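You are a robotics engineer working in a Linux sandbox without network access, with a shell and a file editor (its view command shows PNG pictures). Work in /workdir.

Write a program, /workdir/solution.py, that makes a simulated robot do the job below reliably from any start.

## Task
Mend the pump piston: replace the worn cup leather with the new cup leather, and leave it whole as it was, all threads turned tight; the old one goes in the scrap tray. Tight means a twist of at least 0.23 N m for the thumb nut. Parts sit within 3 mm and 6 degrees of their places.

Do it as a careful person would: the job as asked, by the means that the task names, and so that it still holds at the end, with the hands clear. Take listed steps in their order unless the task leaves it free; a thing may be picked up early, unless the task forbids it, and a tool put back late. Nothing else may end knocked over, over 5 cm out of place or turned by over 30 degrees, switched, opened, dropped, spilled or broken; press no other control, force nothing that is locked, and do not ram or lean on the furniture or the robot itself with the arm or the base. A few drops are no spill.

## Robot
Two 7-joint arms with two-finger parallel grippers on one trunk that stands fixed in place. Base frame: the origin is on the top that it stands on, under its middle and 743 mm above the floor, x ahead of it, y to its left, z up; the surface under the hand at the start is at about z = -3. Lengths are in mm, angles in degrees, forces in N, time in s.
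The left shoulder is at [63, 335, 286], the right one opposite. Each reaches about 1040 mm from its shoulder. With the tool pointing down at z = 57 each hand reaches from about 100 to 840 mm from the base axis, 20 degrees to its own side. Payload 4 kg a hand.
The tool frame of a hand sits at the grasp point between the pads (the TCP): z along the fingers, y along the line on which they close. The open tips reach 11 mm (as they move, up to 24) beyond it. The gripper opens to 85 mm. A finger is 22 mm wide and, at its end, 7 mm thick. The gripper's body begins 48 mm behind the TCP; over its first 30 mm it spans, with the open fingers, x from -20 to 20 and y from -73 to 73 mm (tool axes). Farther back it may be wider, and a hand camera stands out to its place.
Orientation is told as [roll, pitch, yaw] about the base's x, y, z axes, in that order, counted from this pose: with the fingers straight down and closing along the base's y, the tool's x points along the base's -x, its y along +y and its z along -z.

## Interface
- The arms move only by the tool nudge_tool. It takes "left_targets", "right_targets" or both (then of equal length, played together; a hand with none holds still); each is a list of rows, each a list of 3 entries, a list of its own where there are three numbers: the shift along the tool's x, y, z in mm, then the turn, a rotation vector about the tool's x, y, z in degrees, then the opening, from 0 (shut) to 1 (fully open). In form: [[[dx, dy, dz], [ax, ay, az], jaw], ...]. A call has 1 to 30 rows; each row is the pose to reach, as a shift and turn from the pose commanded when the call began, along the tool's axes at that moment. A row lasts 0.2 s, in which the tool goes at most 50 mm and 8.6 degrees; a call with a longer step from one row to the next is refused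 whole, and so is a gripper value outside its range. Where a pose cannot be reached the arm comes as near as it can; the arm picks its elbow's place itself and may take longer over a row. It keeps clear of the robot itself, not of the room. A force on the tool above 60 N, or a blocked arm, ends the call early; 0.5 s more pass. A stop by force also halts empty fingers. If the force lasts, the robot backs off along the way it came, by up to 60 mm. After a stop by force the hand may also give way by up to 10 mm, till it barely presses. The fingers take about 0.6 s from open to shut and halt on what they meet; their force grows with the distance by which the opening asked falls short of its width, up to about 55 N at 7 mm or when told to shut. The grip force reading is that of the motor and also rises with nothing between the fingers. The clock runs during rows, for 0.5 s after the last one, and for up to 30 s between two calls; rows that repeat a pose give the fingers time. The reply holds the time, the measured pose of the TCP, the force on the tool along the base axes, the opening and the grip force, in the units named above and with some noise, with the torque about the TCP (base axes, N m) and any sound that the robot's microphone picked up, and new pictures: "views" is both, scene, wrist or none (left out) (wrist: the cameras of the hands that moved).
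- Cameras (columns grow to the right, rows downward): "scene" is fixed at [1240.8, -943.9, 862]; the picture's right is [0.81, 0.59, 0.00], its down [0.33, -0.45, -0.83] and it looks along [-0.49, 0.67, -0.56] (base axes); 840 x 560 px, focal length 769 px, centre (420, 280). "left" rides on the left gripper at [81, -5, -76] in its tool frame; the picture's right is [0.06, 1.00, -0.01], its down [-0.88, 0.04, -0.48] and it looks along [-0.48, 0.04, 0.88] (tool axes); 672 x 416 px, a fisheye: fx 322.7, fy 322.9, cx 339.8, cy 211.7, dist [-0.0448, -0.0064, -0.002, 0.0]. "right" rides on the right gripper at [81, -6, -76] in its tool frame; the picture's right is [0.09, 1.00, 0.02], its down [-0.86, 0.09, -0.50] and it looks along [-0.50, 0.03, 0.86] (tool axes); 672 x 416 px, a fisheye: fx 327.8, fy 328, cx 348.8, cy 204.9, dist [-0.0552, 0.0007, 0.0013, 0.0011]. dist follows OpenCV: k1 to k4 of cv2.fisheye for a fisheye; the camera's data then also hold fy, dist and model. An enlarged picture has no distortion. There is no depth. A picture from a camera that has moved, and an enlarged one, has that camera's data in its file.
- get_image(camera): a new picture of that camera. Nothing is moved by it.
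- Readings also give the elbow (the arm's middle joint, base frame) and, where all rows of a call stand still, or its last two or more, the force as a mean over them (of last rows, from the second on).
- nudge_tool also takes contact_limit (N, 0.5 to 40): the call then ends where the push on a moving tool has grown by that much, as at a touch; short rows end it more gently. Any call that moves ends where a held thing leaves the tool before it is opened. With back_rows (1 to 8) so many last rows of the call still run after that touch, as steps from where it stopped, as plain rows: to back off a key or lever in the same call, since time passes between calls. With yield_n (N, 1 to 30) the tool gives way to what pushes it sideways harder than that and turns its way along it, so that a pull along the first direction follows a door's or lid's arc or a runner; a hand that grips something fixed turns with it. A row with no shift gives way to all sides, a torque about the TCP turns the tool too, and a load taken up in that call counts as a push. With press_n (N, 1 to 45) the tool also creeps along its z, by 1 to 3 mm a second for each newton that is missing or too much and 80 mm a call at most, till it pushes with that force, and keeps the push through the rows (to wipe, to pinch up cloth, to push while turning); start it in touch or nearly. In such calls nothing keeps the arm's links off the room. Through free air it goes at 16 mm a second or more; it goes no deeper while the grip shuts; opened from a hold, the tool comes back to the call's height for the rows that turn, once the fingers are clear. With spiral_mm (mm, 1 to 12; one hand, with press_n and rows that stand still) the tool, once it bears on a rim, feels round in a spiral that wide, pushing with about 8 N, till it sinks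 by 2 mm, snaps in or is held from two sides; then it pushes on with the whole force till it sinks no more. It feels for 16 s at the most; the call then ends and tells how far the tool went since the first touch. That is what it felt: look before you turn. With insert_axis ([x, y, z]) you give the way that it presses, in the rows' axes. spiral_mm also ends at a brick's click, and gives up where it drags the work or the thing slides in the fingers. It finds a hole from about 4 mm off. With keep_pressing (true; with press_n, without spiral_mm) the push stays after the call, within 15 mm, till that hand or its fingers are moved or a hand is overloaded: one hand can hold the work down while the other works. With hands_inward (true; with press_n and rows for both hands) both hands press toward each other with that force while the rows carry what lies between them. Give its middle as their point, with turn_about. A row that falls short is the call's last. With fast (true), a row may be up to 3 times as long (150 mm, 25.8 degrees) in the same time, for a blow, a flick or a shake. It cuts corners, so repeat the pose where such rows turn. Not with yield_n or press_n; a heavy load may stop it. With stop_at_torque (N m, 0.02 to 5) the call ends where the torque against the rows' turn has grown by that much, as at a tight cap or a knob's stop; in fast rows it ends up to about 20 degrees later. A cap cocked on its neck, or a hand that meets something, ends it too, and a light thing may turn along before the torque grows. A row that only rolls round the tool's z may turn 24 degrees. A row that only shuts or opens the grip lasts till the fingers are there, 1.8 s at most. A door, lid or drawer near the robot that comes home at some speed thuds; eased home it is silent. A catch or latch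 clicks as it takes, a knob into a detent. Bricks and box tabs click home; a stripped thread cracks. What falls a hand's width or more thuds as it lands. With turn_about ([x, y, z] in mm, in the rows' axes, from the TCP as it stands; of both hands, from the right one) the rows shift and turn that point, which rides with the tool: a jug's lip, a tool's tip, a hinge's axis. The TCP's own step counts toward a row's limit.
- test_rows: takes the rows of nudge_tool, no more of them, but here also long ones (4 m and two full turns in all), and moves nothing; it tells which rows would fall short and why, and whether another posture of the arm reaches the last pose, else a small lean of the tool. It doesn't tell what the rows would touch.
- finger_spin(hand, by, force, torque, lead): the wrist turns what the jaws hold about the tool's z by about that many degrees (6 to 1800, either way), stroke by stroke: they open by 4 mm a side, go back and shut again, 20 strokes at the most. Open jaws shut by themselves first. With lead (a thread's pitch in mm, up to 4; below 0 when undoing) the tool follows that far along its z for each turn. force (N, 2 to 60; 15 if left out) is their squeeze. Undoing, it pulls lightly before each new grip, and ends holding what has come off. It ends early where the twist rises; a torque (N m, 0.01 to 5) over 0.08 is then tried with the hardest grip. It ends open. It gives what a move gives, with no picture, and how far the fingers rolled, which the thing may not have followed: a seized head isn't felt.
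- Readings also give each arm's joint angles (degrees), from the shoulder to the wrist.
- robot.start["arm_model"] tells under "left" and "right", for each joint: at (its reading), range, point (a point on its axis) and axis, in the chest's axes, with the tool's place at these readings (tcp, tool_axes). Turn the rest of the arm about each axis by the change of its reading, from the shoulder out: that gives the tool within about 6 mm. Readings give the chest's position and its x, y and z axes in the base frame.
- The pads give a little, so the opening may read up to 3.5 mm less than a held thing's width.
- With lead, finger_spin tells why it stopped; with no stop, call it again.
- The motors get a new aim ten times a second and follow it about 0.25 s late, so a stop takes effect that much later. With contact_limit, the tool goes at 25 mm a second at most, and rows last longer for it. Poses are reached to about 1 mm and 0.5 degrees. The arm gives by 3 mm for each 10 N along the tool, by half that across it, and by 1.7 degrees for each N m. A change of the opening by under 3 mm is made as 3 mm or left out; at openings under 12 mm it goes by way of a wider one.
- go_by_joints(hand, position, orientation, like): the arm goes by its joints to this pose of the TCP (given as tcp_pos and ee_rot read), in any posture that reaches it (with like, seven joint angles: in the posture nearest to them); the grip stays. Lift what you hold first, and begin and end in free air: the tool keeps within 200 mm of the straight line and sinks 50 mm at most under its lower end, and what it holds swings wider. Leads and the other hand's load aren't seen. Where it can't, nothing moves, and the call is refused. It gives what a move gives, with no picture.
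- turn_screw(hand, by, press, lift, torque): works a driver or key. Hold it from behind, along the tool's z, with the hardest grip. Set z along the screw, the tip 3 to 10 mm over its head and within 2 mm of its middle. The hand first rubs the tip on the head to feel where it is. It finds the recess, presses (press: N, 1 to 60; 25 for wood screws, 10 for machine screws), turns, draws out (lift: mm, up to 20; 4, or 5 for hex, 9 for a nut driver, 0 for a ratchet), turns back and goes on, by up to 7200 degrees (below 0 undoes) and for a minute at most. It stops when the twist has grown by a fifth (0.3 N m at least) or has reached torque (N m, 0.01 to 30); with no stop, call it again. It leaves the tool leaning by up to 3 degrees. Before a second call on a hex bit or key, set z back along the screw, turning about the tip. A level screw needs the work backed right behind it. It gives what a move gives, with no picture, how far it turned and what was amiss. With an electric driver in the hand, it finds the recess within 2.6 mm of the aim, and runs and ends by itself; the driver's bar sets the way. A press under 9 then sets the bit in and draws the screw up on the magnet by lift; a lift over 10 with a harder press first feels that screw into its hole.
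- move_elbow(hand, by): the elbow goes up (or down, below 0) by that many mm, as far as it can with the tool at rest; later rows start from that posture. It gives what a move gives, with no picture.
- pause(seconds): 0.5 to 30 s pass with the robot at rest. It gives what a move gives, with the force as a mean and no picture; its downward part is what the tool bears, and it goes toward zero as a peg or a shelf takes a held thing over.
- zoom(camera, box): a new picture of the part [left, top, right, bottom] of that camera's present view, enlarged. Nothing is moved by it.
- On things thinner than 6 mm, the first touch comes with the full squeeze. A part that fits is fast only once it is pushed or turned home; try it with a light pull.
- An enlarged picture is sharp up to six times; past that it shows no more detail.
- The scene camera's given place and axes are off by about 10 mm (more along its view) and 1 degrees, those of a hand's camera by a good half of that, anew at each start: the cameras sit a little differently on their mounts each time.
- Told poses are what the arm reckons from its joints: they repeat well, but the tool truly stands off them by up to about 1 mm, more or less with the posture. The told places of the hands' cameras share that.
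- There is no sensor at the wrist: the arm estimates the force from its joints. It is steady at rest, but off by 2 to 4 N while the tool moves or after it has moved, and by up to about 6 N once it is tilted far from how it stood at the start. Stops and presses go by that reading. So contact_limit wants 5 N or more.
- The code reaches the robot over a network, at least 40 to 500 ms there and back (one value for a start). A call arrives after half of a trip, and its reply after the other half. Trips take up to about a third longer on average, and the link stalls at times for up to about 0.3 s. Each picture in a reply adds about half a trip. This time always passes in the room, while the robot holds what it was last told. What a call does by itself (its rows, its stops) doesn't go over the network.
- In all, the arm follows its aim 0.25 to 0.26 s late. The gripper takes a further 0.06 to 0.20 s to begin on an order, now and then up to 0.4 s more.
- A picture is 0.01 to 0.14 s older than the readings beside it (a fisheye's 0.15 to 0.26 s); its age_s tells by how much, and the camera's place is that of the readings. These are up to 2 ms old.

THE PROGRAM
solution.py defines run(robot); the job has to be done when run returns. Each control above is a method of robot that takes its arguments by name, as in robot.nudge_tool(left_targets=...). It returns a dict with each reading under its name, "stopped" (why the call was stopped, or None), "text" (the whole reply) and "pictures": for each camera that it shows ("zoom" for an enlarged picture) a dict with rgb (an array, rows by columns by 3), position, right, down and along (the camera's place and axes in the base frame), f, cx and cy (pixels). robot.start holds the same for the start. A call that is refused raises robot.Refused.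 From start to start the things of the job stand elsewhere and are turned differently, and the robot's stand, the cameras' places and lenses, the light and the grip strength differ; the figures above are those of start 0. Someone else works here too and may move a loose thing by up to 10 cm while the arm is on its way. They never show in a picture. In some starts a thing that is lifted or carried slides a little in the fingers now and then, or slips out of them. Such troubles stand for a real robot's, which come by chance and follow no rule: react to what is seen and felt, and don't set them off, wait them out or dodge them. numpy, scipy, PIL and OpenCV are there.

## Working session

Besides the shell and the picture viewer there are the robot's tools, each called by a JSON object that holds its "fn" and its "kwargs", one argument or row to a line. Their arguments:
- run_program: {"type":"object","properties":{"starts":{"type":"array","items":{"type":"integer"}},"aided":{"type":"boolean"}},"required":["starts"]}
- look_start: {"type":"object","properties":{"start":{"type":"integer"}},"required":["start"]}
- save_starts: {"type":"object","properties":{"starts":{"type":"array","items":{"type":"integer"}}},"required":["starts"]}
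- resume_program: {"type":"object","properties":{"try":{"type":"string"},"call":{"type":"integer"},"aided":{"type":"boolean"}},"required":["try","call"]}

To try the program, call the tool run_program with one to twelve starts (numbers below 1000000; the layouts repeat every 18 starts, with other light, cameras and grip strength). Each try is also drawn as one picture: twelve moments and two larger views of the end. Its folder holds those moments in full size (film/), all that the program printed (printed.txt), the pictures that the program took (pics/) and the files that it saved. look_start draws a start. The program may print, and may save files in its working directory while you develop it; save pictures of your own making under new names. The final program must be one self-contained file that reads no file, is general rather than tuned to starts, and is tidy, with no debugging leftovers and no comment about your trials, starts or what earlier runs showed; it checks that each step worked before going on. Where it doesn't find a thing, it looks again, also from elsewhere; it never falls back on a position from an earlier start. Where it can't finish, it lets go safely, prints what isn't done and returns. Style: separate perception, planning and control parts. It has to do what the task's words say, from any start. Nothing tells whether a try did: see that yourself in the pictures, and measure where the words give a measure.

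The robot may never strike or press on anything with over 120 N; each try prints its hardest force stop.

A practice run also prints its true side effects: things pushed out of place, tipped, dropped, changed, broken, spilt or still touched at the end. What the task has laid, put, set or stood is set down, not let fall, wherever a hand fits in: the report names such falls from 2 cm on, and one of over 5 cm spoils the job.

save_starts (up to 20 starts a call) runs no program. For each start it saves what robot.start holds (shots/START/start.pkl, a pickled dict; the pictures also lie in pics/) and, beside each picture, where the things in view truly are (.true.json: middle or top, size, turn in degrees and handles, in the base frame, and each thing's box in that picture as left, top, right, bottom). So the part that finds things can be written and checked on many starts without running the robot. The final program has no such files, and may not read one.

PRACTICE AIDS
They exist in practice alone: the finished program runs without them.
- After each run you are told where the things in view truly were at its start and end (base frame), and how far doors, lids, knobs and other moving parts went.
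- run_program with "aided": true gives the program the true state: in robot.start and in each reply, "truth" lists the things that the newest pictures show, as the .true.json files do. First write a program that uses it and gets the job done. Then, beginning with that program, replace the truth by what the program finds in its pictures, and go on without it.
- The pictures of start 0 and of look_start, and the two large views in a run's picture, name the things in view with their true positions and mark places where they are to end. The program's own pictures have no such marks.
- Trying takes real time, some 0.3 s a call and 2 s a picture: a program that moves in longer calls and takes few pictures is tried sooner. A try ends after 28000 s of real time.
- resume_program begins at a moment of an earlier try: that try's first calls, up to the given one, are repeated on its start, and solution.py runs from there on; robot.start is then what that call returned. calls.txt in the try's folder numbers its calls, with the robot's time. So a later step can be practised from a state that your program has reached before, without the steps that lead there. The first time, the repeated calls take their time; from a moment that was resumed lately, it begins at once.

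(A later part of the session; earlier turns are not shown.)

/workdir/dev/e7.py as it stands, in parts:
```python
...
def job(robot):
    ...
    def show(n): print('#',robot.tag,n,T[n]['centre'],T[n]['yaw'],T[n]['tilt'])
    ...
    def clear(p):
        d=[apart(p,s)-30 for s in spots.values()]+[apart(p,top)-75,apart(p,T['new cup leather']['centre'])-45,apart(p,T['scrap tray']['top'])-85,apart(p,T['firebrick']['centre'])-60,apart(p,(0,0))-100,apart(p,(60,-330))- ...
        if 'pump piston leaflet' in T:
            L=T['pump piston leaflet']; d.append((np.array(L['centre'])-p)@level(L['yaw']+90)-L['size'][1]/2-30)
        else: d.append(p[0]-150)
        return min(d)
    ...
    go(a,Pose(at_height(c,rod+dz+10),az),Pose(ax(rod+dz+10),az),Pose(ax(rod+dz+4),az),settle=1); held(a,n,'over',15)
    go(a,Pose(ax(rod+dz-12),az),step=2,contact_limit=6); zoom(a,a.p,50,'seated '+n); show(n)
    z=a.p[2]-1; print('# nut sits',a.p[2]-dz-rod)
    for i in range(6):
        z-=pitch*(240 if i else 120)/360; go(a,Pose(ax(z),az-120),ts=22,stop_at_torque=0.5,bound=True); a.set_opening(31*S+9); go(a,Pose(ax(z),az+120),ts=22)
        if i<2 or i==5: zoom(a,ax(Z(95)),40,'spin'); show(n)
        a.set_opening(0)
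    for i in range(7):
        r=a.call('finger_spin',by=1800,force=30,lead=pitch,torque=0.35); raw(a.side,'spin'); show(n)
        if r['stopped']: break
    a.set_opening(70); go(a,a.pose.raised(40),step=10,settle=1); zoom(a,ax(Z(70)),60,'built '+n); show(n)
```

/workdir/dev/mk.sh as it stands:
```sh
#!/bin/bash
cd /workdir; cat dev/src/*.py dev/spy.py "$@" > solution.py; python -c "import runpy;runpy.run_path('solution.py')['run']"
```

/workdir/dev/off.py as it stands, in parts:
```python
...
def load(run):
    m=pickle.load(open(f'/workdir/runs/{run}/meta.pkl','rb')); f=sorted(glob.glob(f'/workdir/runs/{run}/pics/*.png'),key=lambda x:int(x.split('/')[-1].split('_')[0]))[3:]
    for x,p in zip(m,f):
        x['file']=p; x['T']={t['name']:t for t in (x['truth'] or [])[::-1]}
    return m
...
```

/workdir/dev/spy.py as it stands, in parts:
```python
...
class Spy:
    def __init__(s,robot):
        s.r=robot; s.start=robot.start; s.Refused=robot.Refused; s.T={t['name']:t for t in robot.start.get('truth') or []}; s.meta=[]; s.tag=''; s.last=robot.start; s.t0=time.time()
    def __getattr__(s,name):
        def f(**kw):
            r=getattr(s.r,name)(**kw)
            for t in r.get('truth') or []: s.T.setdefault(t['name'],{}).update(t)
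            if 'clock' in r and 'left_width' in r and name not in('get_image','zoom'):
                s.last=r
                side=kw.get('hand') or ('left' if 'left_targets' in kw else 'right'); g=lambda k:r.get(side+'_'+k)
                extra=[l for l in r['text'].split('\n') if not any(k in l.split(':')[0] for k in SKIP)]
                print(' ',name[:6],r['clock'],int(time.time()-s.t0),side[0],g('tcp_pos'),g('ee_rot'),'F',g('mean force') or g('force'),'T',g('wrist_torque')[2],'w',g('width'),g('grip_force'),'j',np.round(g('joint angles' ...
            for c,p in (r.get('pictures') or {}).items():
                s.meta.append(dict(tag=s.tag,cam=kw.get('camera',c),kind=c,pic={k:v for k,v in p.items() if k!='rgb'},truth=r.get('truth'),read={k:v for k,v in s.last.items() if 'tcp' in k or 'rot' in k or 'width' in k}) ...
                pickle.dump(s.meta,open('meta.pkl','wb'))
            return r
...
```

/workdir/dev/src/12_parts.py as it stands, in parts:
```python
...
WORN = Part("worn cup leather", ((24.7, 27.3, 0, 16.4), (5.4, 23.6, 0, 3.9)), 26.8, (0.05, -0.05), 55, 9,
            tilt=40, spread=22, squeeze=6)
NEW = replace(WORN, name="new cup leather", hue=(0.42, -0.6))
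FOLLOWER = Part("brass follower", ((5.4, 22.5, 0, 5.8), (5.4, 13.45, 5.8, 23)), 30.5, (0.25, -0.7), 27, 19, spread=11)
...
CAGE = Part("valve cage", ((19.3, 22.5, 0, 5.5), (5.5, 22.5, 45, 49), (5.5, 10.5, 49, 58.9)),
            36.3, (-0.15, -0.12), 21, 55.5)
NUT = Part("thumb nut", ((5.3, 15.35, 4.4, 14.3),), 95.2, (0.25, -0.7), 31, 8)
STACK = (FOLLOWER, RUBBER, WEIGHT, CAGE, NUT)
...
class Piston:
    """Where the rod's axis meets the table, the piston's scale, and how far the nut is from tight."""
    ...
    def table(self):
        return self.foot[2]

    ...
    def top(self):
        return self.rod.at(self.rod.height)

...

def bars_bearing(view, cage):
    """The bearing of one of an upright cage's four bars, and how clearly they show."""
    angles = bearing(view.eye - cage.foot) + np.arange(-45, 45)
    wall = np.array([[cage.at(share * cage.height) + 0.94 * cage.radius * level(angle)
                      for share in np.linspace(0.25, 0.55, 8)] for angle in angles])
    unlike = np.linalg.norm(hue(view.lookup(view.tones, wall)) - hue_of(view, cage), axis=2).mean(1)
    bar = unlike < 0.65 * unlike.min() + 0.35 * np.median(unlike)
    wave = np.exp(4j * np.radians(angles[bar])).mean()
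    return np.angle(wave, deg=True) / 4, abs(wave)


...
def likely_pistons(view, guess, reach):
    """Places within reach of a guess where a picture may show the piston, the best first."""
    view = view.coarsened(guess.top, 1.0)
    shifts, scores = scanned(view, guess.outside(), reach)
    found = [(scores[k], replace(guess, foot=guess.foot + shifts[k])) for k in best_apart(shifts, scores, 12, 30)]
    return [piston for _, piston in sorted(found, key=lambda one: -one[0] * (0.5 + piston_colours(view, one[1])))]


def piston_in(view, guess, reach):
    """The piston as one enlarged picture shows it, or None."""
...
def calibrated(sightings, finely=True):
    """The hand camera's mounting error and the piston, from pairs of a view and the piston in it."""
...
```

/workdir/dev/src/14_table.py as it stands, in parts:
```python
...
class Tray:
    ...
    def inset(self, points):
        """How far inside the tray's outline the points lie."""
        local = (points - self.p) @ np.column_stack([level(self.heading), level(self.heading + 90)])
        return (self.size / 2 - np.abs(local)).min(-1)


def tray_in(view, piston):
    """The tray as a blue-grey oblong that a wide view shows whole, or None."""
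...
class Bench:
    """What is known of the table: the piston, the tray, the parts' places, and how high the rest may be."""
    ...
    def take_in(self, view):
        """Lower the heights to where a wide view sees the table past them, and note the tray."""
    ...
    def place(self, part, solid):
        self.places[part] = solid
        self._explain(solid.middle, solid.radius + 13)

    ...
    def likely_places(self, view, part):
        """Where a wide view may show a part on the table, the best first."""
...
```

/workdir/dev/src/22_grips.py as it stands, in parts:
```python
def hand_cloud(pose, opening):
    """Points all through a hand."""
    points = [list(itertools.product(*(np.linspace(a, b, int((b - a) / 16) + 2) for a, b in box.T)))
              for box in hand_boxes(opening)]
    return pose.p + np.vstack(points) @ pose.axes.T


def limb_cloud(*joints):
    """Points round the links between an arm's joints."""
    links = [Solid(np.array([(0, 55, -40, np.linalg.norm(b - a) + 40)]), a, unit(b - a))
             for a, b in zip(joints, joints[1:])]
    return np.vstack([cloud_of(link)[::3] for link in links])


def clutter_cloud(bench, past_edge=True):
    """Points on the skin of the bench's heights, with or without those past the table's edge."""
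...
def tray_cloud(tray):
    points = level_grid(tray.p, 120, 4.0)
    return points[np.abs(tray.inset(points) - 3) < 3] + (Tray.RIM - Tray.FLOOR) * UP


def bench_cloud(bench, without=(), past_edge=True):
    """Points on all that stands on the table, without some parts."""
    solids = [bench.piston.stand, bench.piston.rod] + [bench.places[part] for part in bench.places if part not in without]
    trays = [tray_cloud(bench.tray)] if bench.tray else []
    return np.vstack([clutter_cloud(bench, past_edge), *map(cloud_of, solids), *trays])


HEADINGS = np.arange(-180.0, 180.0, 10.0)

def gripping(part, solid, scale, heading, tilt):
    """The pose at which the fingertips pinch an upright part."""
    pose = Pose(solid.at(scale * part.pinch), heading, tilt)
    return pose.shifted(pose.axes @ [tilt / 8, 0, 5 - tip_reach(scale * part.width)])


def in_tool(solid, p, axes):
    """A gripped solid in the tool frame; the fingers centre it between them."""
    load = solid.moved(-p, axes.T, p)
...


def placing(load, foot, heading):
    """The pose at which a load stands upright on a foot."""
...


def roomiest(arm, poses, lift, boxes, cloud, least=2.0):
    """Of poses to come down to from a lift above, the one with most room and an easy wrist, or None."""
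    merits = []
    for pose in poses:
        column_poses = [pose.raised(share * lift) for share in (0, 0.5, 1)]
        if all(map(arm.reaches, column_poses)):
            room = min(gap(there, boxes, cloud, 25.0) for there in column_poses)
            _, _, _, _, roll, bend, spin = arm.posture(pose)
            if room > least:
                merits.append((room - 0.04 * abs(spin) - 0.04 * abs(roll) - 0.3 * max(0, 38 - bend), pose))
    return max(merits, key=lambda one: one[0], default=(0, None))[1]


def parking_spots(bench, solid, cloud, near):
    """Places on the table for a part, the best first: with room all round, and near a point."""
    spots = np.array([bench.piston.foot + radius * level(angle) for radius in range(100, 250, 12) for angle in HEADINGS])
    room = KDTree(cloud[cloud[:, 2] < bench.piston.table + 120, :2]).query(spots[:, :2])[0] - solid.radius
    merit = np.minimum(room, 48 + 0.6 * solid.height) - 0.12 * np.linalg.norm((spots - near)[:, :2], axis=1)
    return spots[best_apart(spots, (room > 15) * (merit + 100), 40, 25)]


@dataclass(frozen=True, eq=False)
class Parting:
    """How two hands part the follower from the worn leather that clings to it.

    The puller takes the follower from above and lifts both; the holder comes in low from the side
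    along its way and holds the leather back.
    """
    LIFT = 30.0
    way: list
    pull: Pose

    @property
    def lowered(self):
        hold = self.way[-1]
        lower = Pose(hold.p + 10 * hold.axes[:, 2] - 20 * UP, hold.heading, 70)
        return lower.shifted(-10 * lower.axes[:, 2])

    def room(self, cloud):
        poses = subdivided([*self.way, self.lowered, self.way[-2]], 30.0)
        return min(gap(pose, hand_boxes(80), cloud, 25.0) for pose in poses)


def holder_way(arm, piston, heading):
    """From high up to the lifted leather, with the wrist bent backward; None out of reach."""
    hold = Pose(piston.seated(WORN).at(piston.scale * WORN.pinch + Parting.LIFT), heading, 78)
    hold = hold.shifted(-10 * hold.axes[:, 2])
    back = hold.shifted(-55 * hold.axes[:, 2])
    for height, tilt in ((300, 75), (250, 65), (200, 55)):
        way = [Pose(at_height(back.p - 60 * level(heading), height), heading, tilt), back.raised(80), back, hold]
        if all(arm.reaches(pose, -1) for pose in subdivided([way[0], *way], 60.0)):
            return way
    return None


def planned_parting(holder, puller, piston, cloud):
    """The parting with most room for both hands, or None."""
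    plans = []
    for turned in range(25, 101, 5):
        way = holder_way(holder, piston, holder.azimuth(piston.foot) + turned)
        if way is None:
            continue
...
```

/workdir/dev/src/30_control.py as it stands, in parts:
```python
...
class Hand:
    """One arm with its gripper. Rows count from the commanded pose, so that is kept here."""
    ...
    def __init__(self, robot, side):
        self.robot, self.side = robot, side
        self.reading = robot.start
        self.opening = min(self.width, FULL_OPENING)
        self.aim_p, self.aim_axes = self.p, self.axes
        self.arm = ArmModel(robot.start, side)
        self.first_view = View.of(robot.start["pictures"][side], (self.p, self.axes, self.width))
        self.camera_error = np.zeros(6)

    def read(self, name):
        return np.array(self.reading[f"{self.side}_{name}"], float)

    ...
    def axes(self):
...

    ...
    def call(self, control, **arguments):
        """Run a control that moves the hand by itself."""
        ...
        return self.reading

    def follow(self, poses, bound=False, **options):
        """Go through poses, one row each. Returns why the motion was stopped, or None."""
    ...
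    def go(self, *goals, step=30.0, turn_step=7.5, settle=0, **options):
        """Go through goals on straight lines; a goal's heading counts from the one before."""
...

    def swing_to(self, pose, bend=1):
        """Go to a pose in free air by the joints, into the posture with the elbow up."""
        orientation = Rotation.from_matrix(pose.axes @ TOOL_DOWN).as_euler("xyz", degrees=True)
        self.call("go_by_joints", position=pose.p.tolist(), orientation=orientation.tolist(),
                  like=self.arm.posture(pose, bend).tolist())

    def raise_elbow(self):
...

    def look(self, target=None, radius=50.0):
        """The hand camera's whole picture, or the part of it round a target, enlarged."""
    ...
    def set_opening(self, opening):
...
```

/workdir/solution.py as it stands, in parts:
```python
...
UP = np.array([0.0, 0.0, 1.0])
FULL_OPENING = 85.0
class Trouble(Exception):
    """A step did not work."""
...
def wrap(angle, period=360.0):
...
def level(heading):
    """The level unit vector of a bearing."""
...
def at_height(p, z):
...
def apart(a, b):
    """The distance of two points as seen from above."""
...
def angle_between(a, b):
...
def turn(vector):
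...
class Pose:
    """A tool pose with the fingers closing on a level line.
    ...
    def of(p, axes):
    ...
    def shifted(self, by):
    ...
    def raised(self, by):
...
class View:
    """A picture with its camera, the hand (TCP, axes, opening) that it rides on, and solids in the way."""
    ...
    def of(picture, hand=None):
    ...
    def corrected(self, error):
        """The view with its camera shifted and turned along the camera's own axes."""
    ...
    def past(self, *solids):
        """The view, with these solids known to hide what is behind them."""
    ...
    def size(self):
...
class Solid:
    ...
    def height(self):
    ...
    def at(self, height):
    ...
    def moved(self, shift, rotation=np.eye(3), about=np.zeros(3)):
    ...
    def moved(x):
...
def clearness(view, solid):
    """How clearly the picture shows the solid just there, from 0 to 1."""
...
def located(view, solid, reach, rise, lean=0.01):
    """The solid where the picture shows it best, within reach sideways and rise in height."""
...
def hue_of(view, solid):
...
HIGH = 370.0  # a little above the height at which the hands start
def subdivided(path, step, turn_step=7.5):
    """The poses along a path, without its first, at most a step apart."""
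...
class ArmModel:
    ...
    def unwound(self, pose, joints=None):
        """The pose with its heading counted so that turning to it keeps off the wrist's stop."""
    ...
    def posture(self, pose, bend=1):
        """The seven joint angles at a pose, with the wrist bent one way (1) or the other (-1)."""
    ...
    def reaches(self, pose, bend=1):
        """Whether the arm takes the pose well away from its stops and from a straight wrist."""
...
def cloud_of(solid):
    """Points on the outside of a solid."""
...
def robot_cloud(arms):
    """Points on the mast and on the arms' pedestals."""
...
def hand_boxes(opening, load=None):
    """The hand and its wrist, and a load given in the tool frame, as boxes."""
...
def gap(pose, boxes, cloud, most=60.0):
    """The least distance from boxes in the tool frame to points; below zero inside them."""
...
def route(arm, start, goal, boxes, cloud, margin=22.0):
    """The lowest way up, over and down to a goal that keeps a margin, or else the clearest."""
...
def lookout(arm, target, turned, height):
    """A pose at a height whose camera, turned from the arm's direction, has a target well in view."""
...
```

```bash
cd /workdir && python - <<'E'
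p='dev/src/22_grips.py'; s=open(p).read()
a=s.index('def bench_cloud'); b=s.index('HEADINGS =')
s=s[:a]+'''def bench_cloud(bench, but=(np.inf, np.inf), past_edge=True):
    """Points on all that stands on the table, but for what stands at one place."""
    solids = [bench.piston.stand, bench.piston.rod, *bench.places.values()]
    clouds = [cloud_of(solid) for solid in solids if apart(solid.middle, but) > 8]
    if bench.tray and apart(bench.tray.p, but) > 8:
        clouds.append(tray_cloud(bench.tray))
    return np.vstack([clutter_cloud(bench, past_edge), *clouds])


'''+s[b:]
a=s.index('def roomiest'); b=s.index('def parking_spots')
s=s[:a]+'''def roomiest(arm, poses, lift, boxes, cloud, liked=None):
    """Of poses to come down to by a lift, the best for room, an easy wrist and a liked heading; or None."""
    merits = []
    for pose in poses:
        descent = [pose.raised(share * lift) for share in (1, 0.5, 0)]
        if all(map(arm.reaches, descent)):
            room = min(gap(there, boxes, cloud, 25.0) for there in descent)
            roll, bend, spin = np.abs(arm.posture(pose)[4:])
            cost = 0.03 * (roll + spin) + 0.3 * max(0, 38 - bend) + 0.1 * max(0, spin - 120)
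            if liked is not None:
                cost += 0.12 * abs(wrap(pose.heading - liked, 180))
            if room > 2:
                merits.append((room - cost, pose))
    return max(merits, key=lambda one: one[0], default=(0, None))[1]


'''+s[b:]
a=s.index('@dataclass(frozen=True, eq=False)\nclass Parting')
s=s[:a]+'''@dataclass(frozen=True, eq=False)
class Parting:
    """How two hands part the follower from the worn leather that clings to it.

    The puller takes the follower from above and lifts both. The holder, with its wrist bent
    backward, comes down its way and in from the side, holds the leather back, and lowers it.
    """
    LIFT = 30.0
    pull: Pose
    way: list
    hold: Pose
    lowered: Pose

    def room(self, cloud):
        poses = subdivided([*self.way, self.hold, self.lowered, self.way[-1]], 30.0)
        return min(gap(pose, hand_boxes(FULL_OPENING), cloud, 25.0) for pose in poses)


def holding(piston, lift, heading, tilt, back=12.0):
    """The pose for gripping the lifted leather from the side."""
    pose = Pose(piston.seated(WORN).at(piston.scale * WORN.pinch + lift), heading, tilt)
    return pose.shifted(-back * pose.axes[:, 2])


def planned_parting(holder, puller, piston, cloud):
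    """The parting with most room that both arms reach."""
    plans = []
    for turned, askew in itertools.product(range(25, 101, 5), (-45, 45)):
        heading = holder.azimuth(piston.foot) + turned
        ready = holding(piston, Parting.LIFT, heading, 80, back=70)
        plan = Parting(gripping(FOLLOWER, piston.seated(FOLLOWER), piston.scale, heading + askew, 0),
                       [Pose(at_height(ready.p - 55 * level(heading), 300), heading, 75), ready.raised(90), ready],
                       holding(piston, Parting.LIFT, heading, 80), holding(piston, 10, heading, 72))
        if (all(holder.reaches(pose, -1) for pose in [*plan.way, plan.hold, plan.lowered])
                and puller.reaches(plan.pull) and puller.reaches(plan.pull.raised(100))):
            plans.append((plan.room(cloud) - 0.1 * abs(turned - 55) - 0.02 * abs(puller.posture(plan.pull)[6]), plan))
    if not plans:
        raise Trouble("the two hands do not both reach the piston")
    return max(plans, key=lambda one: one[0])[1]


'''
open(p,'w').write(s)

p='dev/src/30_control.py'; s=open(p).read()
s=s.replace('''        self.camera_error = np.zeros(6)
''','''        self.camera_error = np.zeros(6)
        self.part = self.load = None  # what it holds, and that part's solid in the tool frame
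''')
s=s.replace('''    @property
    def force(self):
        return self.read("mean force" if f"{self.side}_mean force" in self.reading else "force")
''','''    @property
    def grips(self):
        return self.read("grip_force") > 1.5 and self.width > 14

    @property
    def carried(self):
        return self.load.moved(self.p, self.axes)

    @property
    def boxes(self):
        return hand_boxes(self.width if self.part else self.opening, self.load)

    @property
    def cloud(self):
        wrist = self.p - self.arm.hand * self.axes[:, 2]
        return np.vstack([hand_cloud(self.pose, self.width), limb_cloud(self.arm.shoulder, self.read("elbow"), wrist)])
''')
open(p,'w').write(s)
E
cat > dev/src/40_task.py <<'E'
# ======================================================================================
# The job
# ======================================================================================

PITCH = 1.45        # of the rod's thread, at scale 1
TIGHT = 0.35        # N m; 0.23 is asked for
TRIES = 5


class Mender:
    """The robot at the bench: looking, carrying, and the steps of the repair."""

    def __init__(self, robot):
        self.robot = robot
        self.hands = self.right, self.left = Hand(robot, "right"), Hand(robot, "left")
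        self.body = robot_cloud([hand.arm for hand in self.hands])
        self.main = self.right      # the hand whose camera is calibrated
        self.bench = None
        self.parting = None         # while the holder's way has to stay free
        self.bars_at_first = self.bars = 0.0
        self.lost = set()

    @property
    def piston(self):
        return self.bench.piston

    @property
    def scale(self):
        return self.piston.scale

    # ---------------------------------------------------------------- moving about

    def other(self, hand):
        return self.left if hand is self.right else self.right

    def obstacles(self, hand, **options):
        things = [bench_cloud(self.bench, **options)] if self.bench else []
        return np.vstack([self.body, self.other(hand).cloud, *things])

    def way_to(self, hand, goal):
        arm = hand.arm
        return route(arm, arm.unwound(hand.pose, hand.joints), arm.unwound(goal), hand.boxes, self.obstacles(hand))

    def travel(self, hand, goal):
        if not hand.part:
            hand.raise_elbow()
        way = self.way_to(hand, goal)
        if way is None:
            raise Trouble(f"the {hand.side} hand has no free way")
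        hand.move(*way, step=30 if hand.part else 45, settle=1)

    def rest(self, hand):
        if np.linalg.norm(hand.p - hand.arm.rest.p) > 20:
            self.travel(hand, hand.arm.rest)

    def choose(self, hand, poses, lift, at, liked=None):
        """The best of some poses for working at a place."""
        pose = roomiest(hand.arm, poses, lift, hand.boxes, self.obstacles(hand, but=at), liked)
        if pose is None:
            raise Trouble(f"the {hand.side} hand has no room or reach there")
        return pose

    # ---------------------------------------------------------------- looking

    def visits(self, poses):
        """Take the main hand to each of the poses that is free, in turn."""
        hand = self.main
        self.rest(self.other(hand))
        for pose in poses:
            if hand.arm.reaches(pose) and gap(pose, hand.boxes, self.obstacles(hand)) > 15 and self.way_to(hand, pose):
                self.travel(hand, pose)
                yield pose

    def wide_views(self, targets, height, turns=(0, -90, 90)):
        """Pictures of some places from above, each taken into the bench's map."""
        for turned, target in itertools.product(turns, targets):
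            for _ in self.visits([lookout(self.main.arm, target, turned, height)]):
                view = self.main.look()
                self.bench.take_in(view)
                yield view

    def all_round(self, radius):
        return [self.piston.foot + radius * level(angle) for angle in range(0, 360, 60)]

    def get_ready(self):
        for hand in self.hands:
            start = hand.arm.unwound(hand.pose, hand.joints)
            hand.go(start, Pose(at_height(start.p, HIGH), start.heading), hand.arm.rest, step=45)
            if np.abs(hand.joints - hand.arm.posture(hand.arm.rest)).max() > 15:
                hand.swing_to(hand.arm.rest)

    def survey(self):
        """Find the piston, calibrate a hand camera on it, and map the table."""
        scene = View.of(self.robot.get_image(camera="scene")["pictures"]["scene"])
        for guess in likely_pistons(scene, Piston(np.array([400.0, 0.0, -3.0])), 550)[:4]:
            sightings, views = self.look_from_afar(guess)
            if len(sightings) >= 2:
                break
        else:
            raise Trouble("the piston is not to be seen")
        error, piston = calibrated(sightings, finely=False)
        self.bench = Bench(piston, [view.corrected(error) for view in views])
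        near = self.look_from_near()
        self.main.camera_error, piston = calibrated(sightings + near)
        self.bench = Bench(piston, [view.corrected(self.main.camera_error) for view in views])
        sidelong = [view.corrected(self.main.camera_error) for view, _ in near if apart(view.eye, piston.foot) > 60]
        waves = [bars_wave(view.past(piston.seated(NUT)), piston.seated(CAGE)) for view in sidelong]
        self.bars_at_first = self.bars = np.angle(sum(waves), deg=True) / 4
        self.find_tray(self.bench.tray or tray_in(scene, guess))
        self.find(NEW)

    def look_from_afar(self, guess):
        """Sightings of the piston near a guess, and wide views, from high up on all sides."""
        sightings, views = [], []
        able = [hand for hand in self.hands if hand.arm.reaches(Pose(guess.foot + 40 * UP, hand.arm.azimuth(guess.foot)))
                and apart(guess.foot, hand.arm.shoulder) > 280]
        self.main = (able or self.hands)[0]
        for _ in self.visits(lookout(self.main.arm, guess.foot, turned, HIGH) for turned in (-135, -45, 45, 135, 90, 0, -90)):
            views.append(self.main.look())
            view = self.main.look(guess.top - 30 * UP, 110)
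            sightings += [(view, seen) for seen in [piston_in(view, guess, 60)] if seen]
            if len(views) >= 4 and len(sightings) != 1:
                break
        return sightings, views

    def look_from_near(self):
        """Sightings of the piston from as near as the hand will work on it."""
        hand, sightings = self.main, []
        poses = [Pose(self.piston.top, hand.arm.azimuth(self.piston.foot) + turned * hand.arm.sense, tilt)
                 for turned, tilt in ((110, 0), (80, 40), (0, 0), (-100, 0), (-80, 40), (-50, 0), (50, 0))]
        for _ in self.visits(pose.shifted(-30 * pose.axes[:, 2]) for pose in poses):
            view = hand.look(self.piston.top - 20 * UP)
            sightings += [(view, seen) for seen in [piston_in(view, self.piston, 20)] if seen]
            if len(sightings) == 4:
                break
        if len(sightings) < 3:
            raise Trouble("the piston does not show clearly from near")
        return sightings

    def find_tray(self, guess):
        known = self.bench.tray
        for targets in [guess.p] if guess else [], self.all_round(260):
            for _ in self.wide_views(targets, 330):
                if self.bench.tray is not known:
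                    return
        raise Trouble("the scrap tray is not to be seen")

    def find(self, part):
        """Look for a part where it was last, then on the rod, then all over the table."""
        last = self.bench.places.get(part)
        if last and not self.bench.on_rod(part) and self.seen_near(part, last):
            return
        self.bench.places.pop(part, None)
        if part in self.lost and self.seen_on_rod(part):
            return
        for view in self.wide_views([(last or self.piston).foot, *self.all_round(170)], 240):
            if any(self.seen_near(part, guess) for guess in self.bench.likely_places(view, part)[:2]):
                return
        raise Trouble(f"the {part.name} is not to be seen")

    def seen_near(self, part, guess):
        """Look closely at a place on the table, and note the part if it is there."""
        hand = self.main
        hand.opening = self.scale * part.width + part.spread
        poses = [gripping(part, guess, self.scale, heading, part.tilt).raised(45) for heading in HEADINGS]
        pose = roomiest(hand.arm, poses, 40, hand.boxes, self.obstacles(hand, but=guess.middle))
        if pose is None:
            return False
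        self.rest(self.other(hand))
        self.travel(hand, pose)
        solid = part_in(hand.look(guess.middle, guess.radius + 30), part, guess, 12, 2)
        if solid:
            self.bench.place(part, solid)
        return solid is not None

    def seen_on_rod(self, part):
        """Look at the rod from two sides, and note the part if it is there."""
        hand, rod, seated = self.main, self.piston.rod, self.piston.seated(part)
        hand.opening = max(hand.opening, 50)
        azimuth = hand.arm.azimuth(rod.foot)
        for _ in self.visits(Pose(self.piston.top + 45 * UP, azimuth + turned) for turned in (0, 90)):
            solid = part_in(hand.look(seated.middle).past(rod), part, seated, 2, 8)
            if solid and apart(solid.foot, rod.foot) < 4:
                self.bench.place(part, solid)
                return True
        return False

    # ---------------------------------------------------------------- taking

    def take(self, hand, part):
        """Grip a part, wherever it is, and lift it clear."""
        if part in self.lost or not self.bench.on_rod(part):
            self.find(part)
            self.lost.discard(part)
        if part is FOLLOWER and self.bench.on_rod(FOLLOWER) and self.bench.on_rod(WORN):
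            return self.part_from_leather()
        self.rest(self.other(hand))
        solid, on_rod = self.bench.places[part], self.bench.on_rod(part)
        hand.opening = self.scale * part.width + part.spread
        poses = [gripping(part, solid, self.scale, heading, part.tilt) for heading in HEADINGS]
        lift = self.piston.top[2] - solid.foot[2] + 15 if on_rod else 35
        crosswise = None if on_rod or part.tilt else hand.pose.heading + 90
        self.grip(hand, part, self.choose(hand, poses, lift, solid.middle, crosswise), lift)
        if part is NUT and on_rod:
            self.unscrew(hand)
        self.lift_clear(hand)
        return hand

    def grip(self, hand, part, pose, lift):
        width = self.scale * part.width
        hand.opening = width + part.spread
        self.travel(hand, pose.raised(lift))
        hand.move(pose.raised(min(lift, 25)), step=20)
        hand.go(pose, step=5, settle=1, contact_limit=8)
        if hand.p[2] > pose.p[2] + 3:
            raise Trouble("the fingers met something on their way down")
        hand.set_opening(width - part.squeeze)
        if not hand.grips or abs(hand.width - width + 1.5) > 4:
            raise Trouble(f"the fingers closed to {hand.width:.0f} mm instead of {width:.0f}")
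        hand.part, hand.load = part, in_tool(self.bench.places.pop(part), hand.p, hand.axes)
        self.bars -= hand.pose.heading * (part is CAGE)

    def lift_clear(self, hand):
        foot = hand.carried.foot
        rise = self.piston.top[2] + 15 - foot[2] if apart(foot, self.piston.foot) < 15 else 25
        hand.move(hand.pose.raised(max(rise, 0)), step=8, settle=1)

    def unscrew(self, hand):
        """Turn the gripped nut stroke by stroke, till a light pull brings it along."""
        middle, pose = hand.arm.azimuth(hand.p), hand.pose
        for _ in range(20):
            hand.set_opening(self.scale * NUT.width + 9)
            hand.spin(middle, -120, pose.p[2])
            hand.set_opening(0)
            pose = pose.raised(self.scale * PITCH * 240 / 360)
            hand.spin(middle, 120, pose.p[2], stop_at_torque=1.2, bound=True)
            if not hand.grips:
                raise Trouble("the nut left the fingers")
            if hand.carried.foot[2] > self.piston.top[2] - 6.5 * self.scale and hand.comes_along(3):
                return
        raise Trouble("the nut does not come off")

    def part_from_leather(self):
        """Draw the follower out of the worn leather with the left hand while the right holds that back."""
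        holder, puller = self.right, self.left
        plan = self.plan_parting()
        self.rest(puller)
        holder.opening = 80
        self.rest(holder)
        holder.swing_to(plan.way[0], bend=-1)
        holder.move(*plan.way[1:], settle=1)
        self.grip(puller, FOLLOWER, plan.pull, self.scale * 80 + 15)
        for squeeze in (6, 10, 16):
            puller.move(replace(puller.pose, p=at_height(puller.p, plan.pull.p[2] + plan.LIFT)), step=5, settle=1)
            holder.go(plan.hold, step=5, contact_limit=10)
            if np.linalg.norm(holder.p - plan.hold.p) > 5:
                raise Trouble("the holding hand met something")
            holder.set_opening(self.scale * WORN.width - squeeze)
            clung = holder.grips
            puller.move(puller.pose.raised(25), step=3, settle=2, bound=True)
            parted = holder.grips or not clung
            if holder.grips:
                holder.go(plan.lowered, step=5, contact_limit=10)
            holder.set_opening(80)
            holder.move(plan.way[-1], step=15)
            if parted:
                self.lift_clear(puller)
                return puller
        raise Trouble("the worn leather does not come off the follower")

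    def plan_parting(self):
        cloud = np.vstack([self.body, bench_cloud(self.bench, but=self.piston.foot, past_edge=False)])
        self.parting = planned_parting(self.right.arm, self.left.arm, self.piston, cloud)
        return self.parting

    def withdraw_holder(self):
        """Take the right hand back up the holder's way, if it is there, and straighten its wrist."""
        holder = self.right
        if self.parting and holder.pose.tilt > 60:
            holder.set_opening(80)
            holder.move(self.parting.way[-1], step=15)
            self.rest(self.left)
            holder.move(*self.parting.way[::-1])
            holder.swing_to(holder.arm.rest)

    # ---------------------------------------------------------------- putting

    def park(self, hand):
        """Stand the held part on a free spot of the table."""
        part, cloud = hand.part, self.obstacles(hand)
        for spot in parking_spots(self.bench, hand.load, cloud, hand.p):
            solid = part.solid(spot, self.scale)
            if self.parting and self.parting.room(cloud_of(solid)) < 20:
                continue
            if not all(self.main.arm.reaches(Pose(spot + z * UP, self.main.arm.azimuth(spot))) for z in (20, 170)):
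                continue
            pose = roomiest(hand.arm, [placing(hand.load, spot, heading) for heading in HEADINGS], 60, hand.boxes, cloud)
            if pose and self.way_to(hand, pose.raised(25)):
                self.set_down(hand, pose, 25, 8)
                return
        raise Trouble("there is no free spot on the table")

    def set_down(self, hand, pose, lift, leeway):
        """Come down to a pose by touch and let go, unless the part lands too high."""
        self.travel(hand, pose.raised(lift))
        hand.go(pose.raised(6), step=5, contact_limit=8)
        hand.go(pose.raised(-7), step=2, contact_limit=6)
        hand.check_hold()
        if hand.p[2] > pose.p[2] + leeway:
            raise Trouble("something is in the way under it")
        self.release(hand, lift + 10, 4 if hand.part is WORN else hand.part.spread)

    def release(self, hand, lift, spread):
        part, solid = hand.part, hand.carried
        self.bars += hand.pose.heading * (part is CAGE)
        hand.set_opening(self.scale * part.width + spread)
        hand.part = hand.load = None
        self.bench.place(part, replace(solid, axis=UP))
        hand.move(hand.pose.raised(lift), step=15)

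    def scrap(self, hand):
        """Lay the held leather in the tray, and see that it lies there."""
        tray = self.bench.tray
        poses = [placing(hand.load, tray.p, heading) for heading in HEADINGS]
        crosswise = tray.heading + 90 * (tray.size[0] > tray.size[1])
        self.set_down(hand, self.choose(hand, poses, 55, tray.p, crosswise), 45, 16)
        self.find_tray(tray)
        if not self.in_tray(WORN):
            raise Trouble("it does not lie in the tray")

    def in_tray(self, part):
        guess = self.bench.places[part]
        solid = part_in(self.main.look(guess.middle, 80), part, guess, 25, 6)
        return solid is not None and self.bench.tray.inset(solid.foot) > solid.radius - 5

    def over_rod(self, hand):
        """Hold the part just over the rod; gives the pose at which it would be seated."""
        seated, headings = self.piston.seated(hand.part), HEADINGS
        if hand.part is CAGE:
            headings = self.bars_at_first - self.bars + np.arange(0, 360, 90)
        drop = self.piston.top[2] - seated.foot[2]
        pose = self.choose(hand, [placing(hand.load, seated.foot, heading) for heading in headings], drop + 15, seated.foot)
        self.travel(hand, pose.raised(drop + 15))
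        hand.move(pose.raised(drop + 6), step=5, settle=1)
        self.check_load(hand)
        hand.home_in(pose.raised(drop + 4))
        return pose

    def check_load(self, hand):
        expected = hand.carried
        seen = part_in(hand.look(expected.middle, expected.radius + 25), hand.part, expected, 5, 4)
        return seen

    def thread(self, hand):
        """Slide the held part down the rod onto its seat, and see that it sits there."""
        part = hand.part
        seat = self.over_rod(hand).p[2]
        above = hand.p[2]
        hand.lower_to(seat - 6, step=4, contact_limit=10)
        if hand.p[2] > above - 10:
            hand.feel_for_hole()
            hand.lower_to(seat - 6, step=4, contact_limit=10)
        if hand.p[2] > seat + 8:
            raise Trouble("it does not go down the rod")
        self.release(hand, max(above - hand.p[2], 0) + 12, part.spread)
        self.check_seated(part)

    def check_seated(self, part):
        if not self.seen_on_rod(part) or abs(self.bench.places[part].foot[2] - self.piston.seated(part).foot[2]) > 4:
            raise Trouble("it does not show on its seat")

    def screw_on(self, hand):
        """Start the held nut on its thread, run it down and tighten it."""
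        seat = self.over_rod(hand).p[2]
        above, middle, pitch = hand.p[2], hand.arm.azimuth(hand.p), self.scale * PITCH
        hand.lower_to(seat, step=2, contact_limit=6)
        if hand.p[2] > above - 7:
            hand.feel_for_hole()
        z = hand.p[2] - 1
        for _ in range(6):
            z -= pitch * (wrap(hand.pose.heading - middle) + 120) / 360
            hand.spin(middle, -120, z, stop_at_torque=0.5, bound=True)
            hand.check_hold()
            hand.set_opening(self.scale * NUT.width + 9)
            hand.spin(middle, 120, z)
            hand.set_opening(0)
        tight = False
        for _ in range(4):
            reply = hand.call("finger_spin", by=1800, force=30, lead=pitch, torque=TIGHT)
            tight = "rose to the torque asked for" in (reply["stopped"] or "")
            if tight:
                break
        self.release(hand, 35, NUT.spread)
        if not tight:
            raise Trouble("it does not get tight")
        self.check_seated(NUT)

    # ---------------------------------------------------------------- the steps

    def bring(self, part, put):
        """Take a part and put it somewhere; after a mishap, look for it and try again."""
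        for _ in range(TRIES):
            try:
                hand = self.main
                if put == self.scrap:
                    self.find_tray(self.bench.tray)
                    hand = self.hand_for(self.bench.tray.p)
                put(self.take(hand, part))
                self.withdraw_holder()
                return
            except (Trouble, self.robot.Refused) as trouble:
                print(f"{part.name}: {trouble}")
                self.lost.add(part)
                self.free_hands()
        raise Trouble(f"{TRIES} tries with the {part.name} failed")

    def hand_for(self, p):
        poses = [gripping(WORN, WORN.solid(p, self.scale), self.scale, heading, WORN.tilt) for heading in HEADINGS]
        able = roomiest(self.main.arm, poses, 60, hand_boxes(70), self.body)
        return self.main if able else self.other(self.main)

    def free_hands(self):
        """Stand what a hand still holds on the table, and draw empty fingers up out of the work."""
        for hand in self.hands[::-1]:
            if hand.pose.tilt > 60:
                continue
            if hand.part and hand.grips:
                try:
                    self.lift_clear(hand)
                    self.park(hand)
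                    continue
                except Trouble:
                    hand.lower_to(self.piston.table, step=4, contact_limit=8)
            hand.part = hand.load = None
            hand.set_opening(max(hand.width, 20) + 10)
            hand.go(hand.pose.raised(max(self.piston.top[2] + 45 - hand.p[2], 0)), step=15)
        self.withdraw_holder()

    def mend(self):
        """Do the repair; gives what is left undone, and why."""
        steps = [(f"take off the {part.name}", part, self.park) for part in STACK[::-1]]
        steps += [("lay the worn cup leather in the scrap tray", WORN, self.scrap)]
        steps += [(f"fit the {part.name}", part, self.thread) for part in (NEW, *STACK[:-1])]
        steps += [("screw the thumb nut tight", NUT, self.screw_on)]
        try:
            self.get_ready()
            self.survey()
            self.plan_parting()
            while steps:
                _, part, put = steps[0]
                self.bring(part, put)
                steps.pop(0)
                if part is FOLLOWER:
                    self.parting = None
        except (Trouble, self.robot.Refused) as trouble:
            print(f"Stopped: {trouble}. Not done: {'; '.join(name for name, _, _ in steps)}.")
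        else:
            print("The piston is mended.")
        for hand in self.hands:
            try:
                self.rest(hand)
            except (Trouble, self.robot.Refused) as trouble:
                print(f"The {hand.side} hand stays where it is: {trouble}.")


def run(robot):
    Mender(robot).mend()
E
python - <<'E'
p='/workdir/dev/src/30_control.py'; s=open(p).read()
s=s.replace('''    def swing_to(self''','''    def move(self, *goals, **options):
        """Go through free air, where a stop or a lost part is a mishap."""
        stopped = self.go(*goals, **options)
        self.check_hold()
        if stopped:
            raise Trouble(f"the {self.side} hand was stopped: {stopped}")

    def check_hold(self):
        if self.part and not self.grips:
            raise Trouble(f"the {self.part.name} slipped out of the fingers")

    def home_in(self, pose):
        """Go to a pose close by, and take up what the arm falls short of it."""
        for _ in range(2):
            self.aim_p, self.aim_axes = self.p, self.axes
            self.move(pose, settle=1)
            if apart(self.p, pose.p) < 0.3:
                break

    def lower_to(self, z, **options):
        self.go(self.pose.raised(z - self.pose.p[2]), bound=True, **options)
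        self.check_hold()

    def feel_for_hole(self):
        self.follow([self.pose] * 2, press_n=8, spiral_mm=4, insert_axis=(self.axes.T @ -UP).tolist())
        self.check_hold()

    def comes_along(self, pull):
        """Whether what the fingers hold follows a short pull upward; if not, the pull is taken back."""
        before = self.p[2]
        self.go(self.pose.raised(pull), bound=True, settle=1)
        if self.p[2] - before > pull / 2:
            return True
        self.go(self.pose.raised(-pull), bound=True)
        return False

    def spin(self, middle, turned, z, **options):
        """Roll the upright tool to a heading so far from a middle one, and meanwhile go to a height."""
        start = replace(self.pose, heading=middle + wrap(self.pose.heading - middle))
        return self.follow(subdivided([start, Pose(at_height(start.p, z), middle + turned)], 30, 22), **options)

    def swing_to(self''')
open(p,'w').write(s)
p='/workdir/dev/src/12_parts.py'; s=open(p).read()
s=s.replace('''def bars_bearing(view, cage):
    """The bearing of one of an upright cage's four bars, and how clearly they show."""''','''def bars_wave(view, cage):
    """A complex number whose angle is four times the bearing of each of an upright cage's four bars."""''')
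s=s.replace('''    wave = np.exp(4j * np.radians(angles[bar])).mean()
    return np.angle(wave, deg=True) / 4, abs(wave)''','''    return np.exp(4j * np.radians(angles[bar])).mean()''')
open(p,'w').write(s)
E
cat > dev/log.py <<'E'


def _wrap(name):
    f=getattr(Mender,name)
    def g(self,*a,**k):
        part=next((x for x in a if isinstance(x,Part)),None) or next((x.part for x in a if isinstance(x,Hand)),None)
        old=self.robot.tag; self.robot.tag=name+' '+(part.name if part else ''); print('#>',self.robot.tag,'call',self.robot.n,'cpu',int(time.process_time()))
        try: r=f(self,*a,**k)
        finally: self.robot.tag=old
        def err(s):
            t=self.robot.T.get(part.name)
            return t and (s.foot-at_height(t['centre'],t['foot_top_z'][0]),t['yaw'],t['tilt'])
        if name in('seen_near','seen_on_rod'): print('#<',name,part.name,r,r and self.bench.places[part].foot,r and err(self.bench.places[part]),r and name=='seen_on_rod' and self.bench.places[part].foot-self.piston.seated(part).foot)
        if name=='check_load': print('#< load',part.name,'seen-exp',r and r.foot-a[0].carried.foot,'exp-true',err(a[0].carried))
        if name=='survey': print('#< survey',self.main.side,self.piston,self.main.camera_error,self.bench.tray,self.bars)
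        if name in('survey','bring'): pickle.dump((self.main.side,self.main.camera_error,self.piston.foot,self.scale,self.piston.slack,self.bench.heights,vars(self.bench.tray),{p.name:(s.foot,s.axis) for p,s in self.bench.places.items()},self.bars,self.bars_at_first),open('state%d.pkl'%self.robot.n,'wb'))
        return r
    setattr(Mender,name,g)
for _n in 'survey look_from_afar look_from_near find_tray find seen_near seen_on_rod grip unscrew part_from_leather park scrap in_tray check_load thread screw_on bring free_hands'.split():
    if hasattr(Mender,_n): _wrap(_n)
_part_in=part_in
def part_in(view,part,guess,*a,**k):
    r=_part_in(view,part,guess,*a,**k); s=r or located(view,guess,*a,**k)
    print('#  part_in',part.name,'OK' if r else 'NO',s.foot-guess.foot,'clear %.2f'%clearness(view,s),'hue',hue_of(view,s).round(2).tolist(),'lean %.0f'%angle_between(s.axis,guess.axis))
    return r
def run(robot):
    import traceback,builtins
    said=[]
    def pr(*a,**k):
        if len(a)==1 and isinstance(a[0],str) and a[0][:1] not in '# .': said.append(a[0][:130]); builtins.print('#!',*a)
        else: builtins.print(*a,**k)
    globals()['print']=pr
    try: Mender(Spy(robot)).mend()
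    except Exception: builtins.print(traceback.format_exc()); said.append(traceback.format_exc()[-400:])
    builtins.print('.'*2200); builtins.print(' | '.join(said)[-700:])
E
sed -i "s/s.t0=time.time()/s.t0=time.time(); s.n=0/; s/            r=getattr(s.r,name)(\*\*kw)/            s.n+=1; r=getattr(s.r,name)(**kw)/" dev/spy.py; dev/mk.sh dev/log.py && wc -l solution.py
```

```text
1636 solution.py
```

{"fn": "run_program", "kwargs": {
  "starts": [2,13],
  "aided": true
}}

```text
start 2: the program ran to its end; ended at 344 s after 102 calls; force stops 0; side effects: none; picture: runs/020_start2/film.png
truly, at the start (base frame, mm): new cup leather middle [596.0, 9.0, 3.0], turned 48.0 degrees; brass follower middle [557.0, -72.0, 40.0], turned 6.0 degrees; valve rubber middle [557.0, -72.0, 56.0], turned 6.0 degrees; valve cage middle [557.0, -72.0, 64.0], turned 6.0 degrees; thumb nut middle [557.0, -72.0, 106.0], turned 31.0 degrees; worn cup leather middle [557.0, -72.0, 32.0], turned 6.0 degrees; scrap tray top [842.0, -25.0, -1.0], turned -3.0 degrees; firebrick middle [406.0, -310.0, 6.0], turned 43.0 degrees; pump piston leaflet middle [473.0, 214.0, 125.0], turned 2.0 degrees
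truly, at the end (base frame, mm): new cup leather middle [596.0, 9.0, 3.0], turned 48.0 degrees; brass follower middle [557.0, -72.0, 40.0], turned 6.0 degrees; valve rubber middle [557.0, -72.0, 56.0], turned 6.0 degrees; valve weight middle [557.0, -72.0, 67.0], turned 6.0 degrees; valve cage middle [557.0, -72.0, 64.0], turned 6.0 degrees; thumb nut middle [557.0, -72.0, 106.0], turned 31.0 degrees; worn cup leather middle [557.0, -72.0, 32.0], turned 6.0 degrees; scrap tray top [842.0, -25.0, -1.0], turned -3.0 degrees; pump piston leaflet middle [473.0, 214.0, 125.0], turned 2.0 degrees; firebrick middle [406.0, -310.0, 6.0], turned 43.0 degrees; tallow crock middle [774.0, 399.0, 26.0], turned -2.0 degrees
 0.1 j [-5, 19, 16, 72, -5, 89, 4]  
  nudge_ 343.8 343 r [494.3, -446.1, 370.3] [0.1, 0.0, 164.9] F [0.7, -1.8, -1.0] T 0.1 w 80.0 0.0 j [-5, 19, 16, 72, -5, 89, 4]  
....................................................................................................................................................................................................................................................................................................................................................................................................................................................................................................................................................................................................................................................................................................................................................................................................................................................................................................................................................................................................................................................................................................................................................................................................................................................................................................................................................................................................................................................................................................................................................................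....................................................................................................................................................................................................................................................................................................................................................................................................................................................................................................................................................................................................................................................................................................................
Stopped: the new cup leather is not to be seen. Not done: take off the thumb nut; take off the valve cage; take off the valve weig

start 13: the program ran to its end; ended at 519 s after 220 calls; force stops 0; side effects: none; picture: runs/020_start13/film.png
truly, at the start (base frame, mm): new cup leather middle [284.0, -148.0, 8.0], turned 159.0 degrees; brass follower middle [144.0, -171.0, 42.0], turned 90.0 degrees; valve rubber middle [144.0, -171.0, 57.0], turned 90.0 degrees; valve weight middle [144.0, -171.0, 67.0], turned 90.0 degrees; valve cage middle [144.0, -171.0, 65.0], turned 90.0 degrees; thumb nut middle [144.0, -171.0, 103.0], turned -104.0 degrees; worn cup leather middle [144.0, -171.0, 35.0], turned 90.0 degrees; scrap tray top [122.0, 109.0, 4.0], turned 88.0 degrees; firebrick middle [389.0, -345.0, 11.0], turned 43.0 degrees
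truly, at the end (base frame, mm): new cup leather middle [284.0, -148.0, 8.0], turned 159.0 degrees; brass follower middle [384.0, -213.0, 11.0], turned -171.0 degrees; valve rubber middle [224.0, -310.0, 4.0], turned 81.0 degrees; valve weight middle [272.0, -246.0, 6.0], turned 91.0 degrees; valve cage middle [322.0, -22.0, 29.0], turned 111.0 degrees; thumb nut middle [194.0, -32.0, 7.0], turned 31.0 degrees; worn cup leather middle [144.0, -171.0, 35.0], turned 90.0 degrees; scrap tray top [122.0, 109.0, 4.0], turned 88.0 degrees; firebrick middle [389.0, -345.0, 11.0], turned 43.0 degrees
.....................................................................................................................................................................................................................................................................................................................................................................................................................................................................................................................................................................................................................................................................................................................................................................................................................................................................................................................................................................................................................................................................................................................................................................................................................................................................................................................................................................................................................................................................................................................................................................................................................................................................................................................................................................................................................................................................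.....................................................................................................................................................................................................................
brass follower: the left hand has no free way | worn cup leather: the right hand has no room or reach there | worn cup leather: the right hand has no room or reach there | worn cup leather: the right hand has no room or reach there | worn cup leather: the right hand has no room or reach there | worn cup leather: the right hand has no room or reach there | Stopped: 5 tries with the worn cup leather failed. Not done: lay the worn cup leather in the scrap tray; fit the new cup leather;
```

```bash
cd /workdir && grep '^#' runs/020_start2/printed.txt | cut -c1-260 | head -24; echo; grep '^#' runs/020_start13/printed.txt | cut -c1-260 | head -48; ls runs/020_start13
```

```text
#> survey  call 4 cpu 0
#> look_from_afar  call 5 cpu 4
#> look_from_near  call 19 cpu 8
#> find_tray  call 29 cpu 13
#> find new cup leather call 34 cpu 14
#> seen_near new cup leather call 36 cpu 17
#< seen_near new cup leather False False False False
#> seen_near new cup leather call 36 cpu 17
#< seen_near new cup leather False False False False
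#> seen_near new cup leather call 38 cpu 21
#< seen_near new cup leather False False False False
#> seen_near new cup leather call 38 cpu 21
#  part_in new cup leather NO [-0.8 -0.2 -0.1] clear 0.13 hue [0.20000000298023224, -0.3700000047683716] lean 0
#< seen_near new cup leather False False False False
#> seen_near new cup leather call 44 cpu 25
#< seen_near new cup leather False False False False
#> seen_near new cup leather call 44 cpu 25
#  part_in new cup leather NO [-4.9  0.7 -0.5] clear 0.11 hue [0.1899999976158142, -0.4000000059604645] lean 0
#< seen_near new cup leather False False False False
#> seen_near new cup leather call 51 cpu 29
#< seen_near new cup leather False False False False
#> seen_near new cup leather call 51 cpu 29
#< seen_near new cup leather False False False False
#> seen_near new cup leather call 54 cpu 32

#> survey  call 6 cpu 0
#> look_from_afar  call 7 cpu 3
#> look_from_near  call 23 cpu 7
#> find_tray  call 35 cpu 11
#> find new cup leather call 38 cpu 12
#> seen_near new cup leather call 40 cpu 15
#  part_in new cup leather OK [-0.7  0.6 -1.1] clear 0.92 hue [0.3199999928474426, -0.41999998688697815] lean 0
#< seen_near new cup leather True [ 284.5 -148.5   -2.3] (array([ 0.5, -0.5, -2.3]), 159.0, 0) False
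#< survey left Piston(foot=array([ 144.7, -170.9,   -1.2]), scale=np.float64(0.9891545451910019), slack=np.float64(2.001740309397572)) [ 2.2 -3.1  7.3  0.5 -0.2 -0.8] Tray(p=array([122.6, 107.8,   2.8]), size=array([136.1, 116.2]), heading=87.95458984375) -43.
#> bring thumb nut call 42 cpu 16
#> grip thumb nut call 42 cpu 16
#> unscrew thumb nut call 47 cpu 16
#> park thumb nut call 94 cpu 16
#> bring valve cage call 100 cpu 16
#> grip valve cage call 100 cpu 17
#> park valve cage call 106 cpu 17
#> bring valve weight call 111 cpu 17
#> grip valve weight call 111 cpu 17
#> park valve weight call 116 cpu 17
#> bring valve rubber call 121 cpu 17
#> grip valve rubber call 121 cpu 17
#> park valve rubber call 126 cpu 18
#> bring brass follower call 131 cpu 19
#> part_from_leather  call 131 cpu 19
#! brass follower: the left hand has no free way
#> free_hands  call 131 cpu 19
#> find brass follower call 135 cpu 19
#> seen_on_rod brass follower call 135 cpu 19
#  part_in brass follower OK [ 0.3 -0.2 -0.5] clear 0.79 hue [0.20999999344348907, -0.7300000190734863] lean 0
#< seen_on_rod brass follower True [ 145.  -171.1   28.5] (array([ 1. , -0.1, -1.5]), 90.0, 0) [ 0.3 -0.2 -0.5]
#> part_from_leather  call 137 cpu 20
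#> grip brass follower call 141 cpu 20
#> park brass follower call 155 cpu 20
#> bring worn cup leather call 167 cpu 21
#> find_tray  call 167 cpu 21
#! worn cup leather: the right hand has no room or reach there
#> free_hands  call 171 cpu 21
#> find_tray  call 175 cpu 21
#> find worn cup leather call 178 cpu 22
#> seen_on_rod worn cup leather call 178 cpu 22
#  part_in worn cup leather OK [ 0.3  0.6 -0. ] clear 0.82 hue [0.03999999910593033, -0.12999999523162842] lean 0
#< seen_on_rod worn cup leather True [ 145.  -170.3   25.3] (array([ 1. ,  0.7, -1.7]), 90.0, 0) [ 0.3  0.6 -0. ]
#! worn cup leather: the right hand has no room or reach there
#> free_hands  call 182 cpu 22
#> find_tray  call 186 cpu 22
#> find worn cup leather call 189 cpu 23
#> seen_on_rod worn cup leather call 189 cpu 23
#  part_in worn cup leather OK [0.4 0.4 0. ] clear 0.83 hue [0.03999999910593033, -0.12999999523162842] lean 0
calls.txt
film
film.png
meta.pkl
pics
printed.txt
solution.py
state100.pkl
state111.pkl
state121.pkl
state131.pkl
state167.pkl
state42.pkl
```

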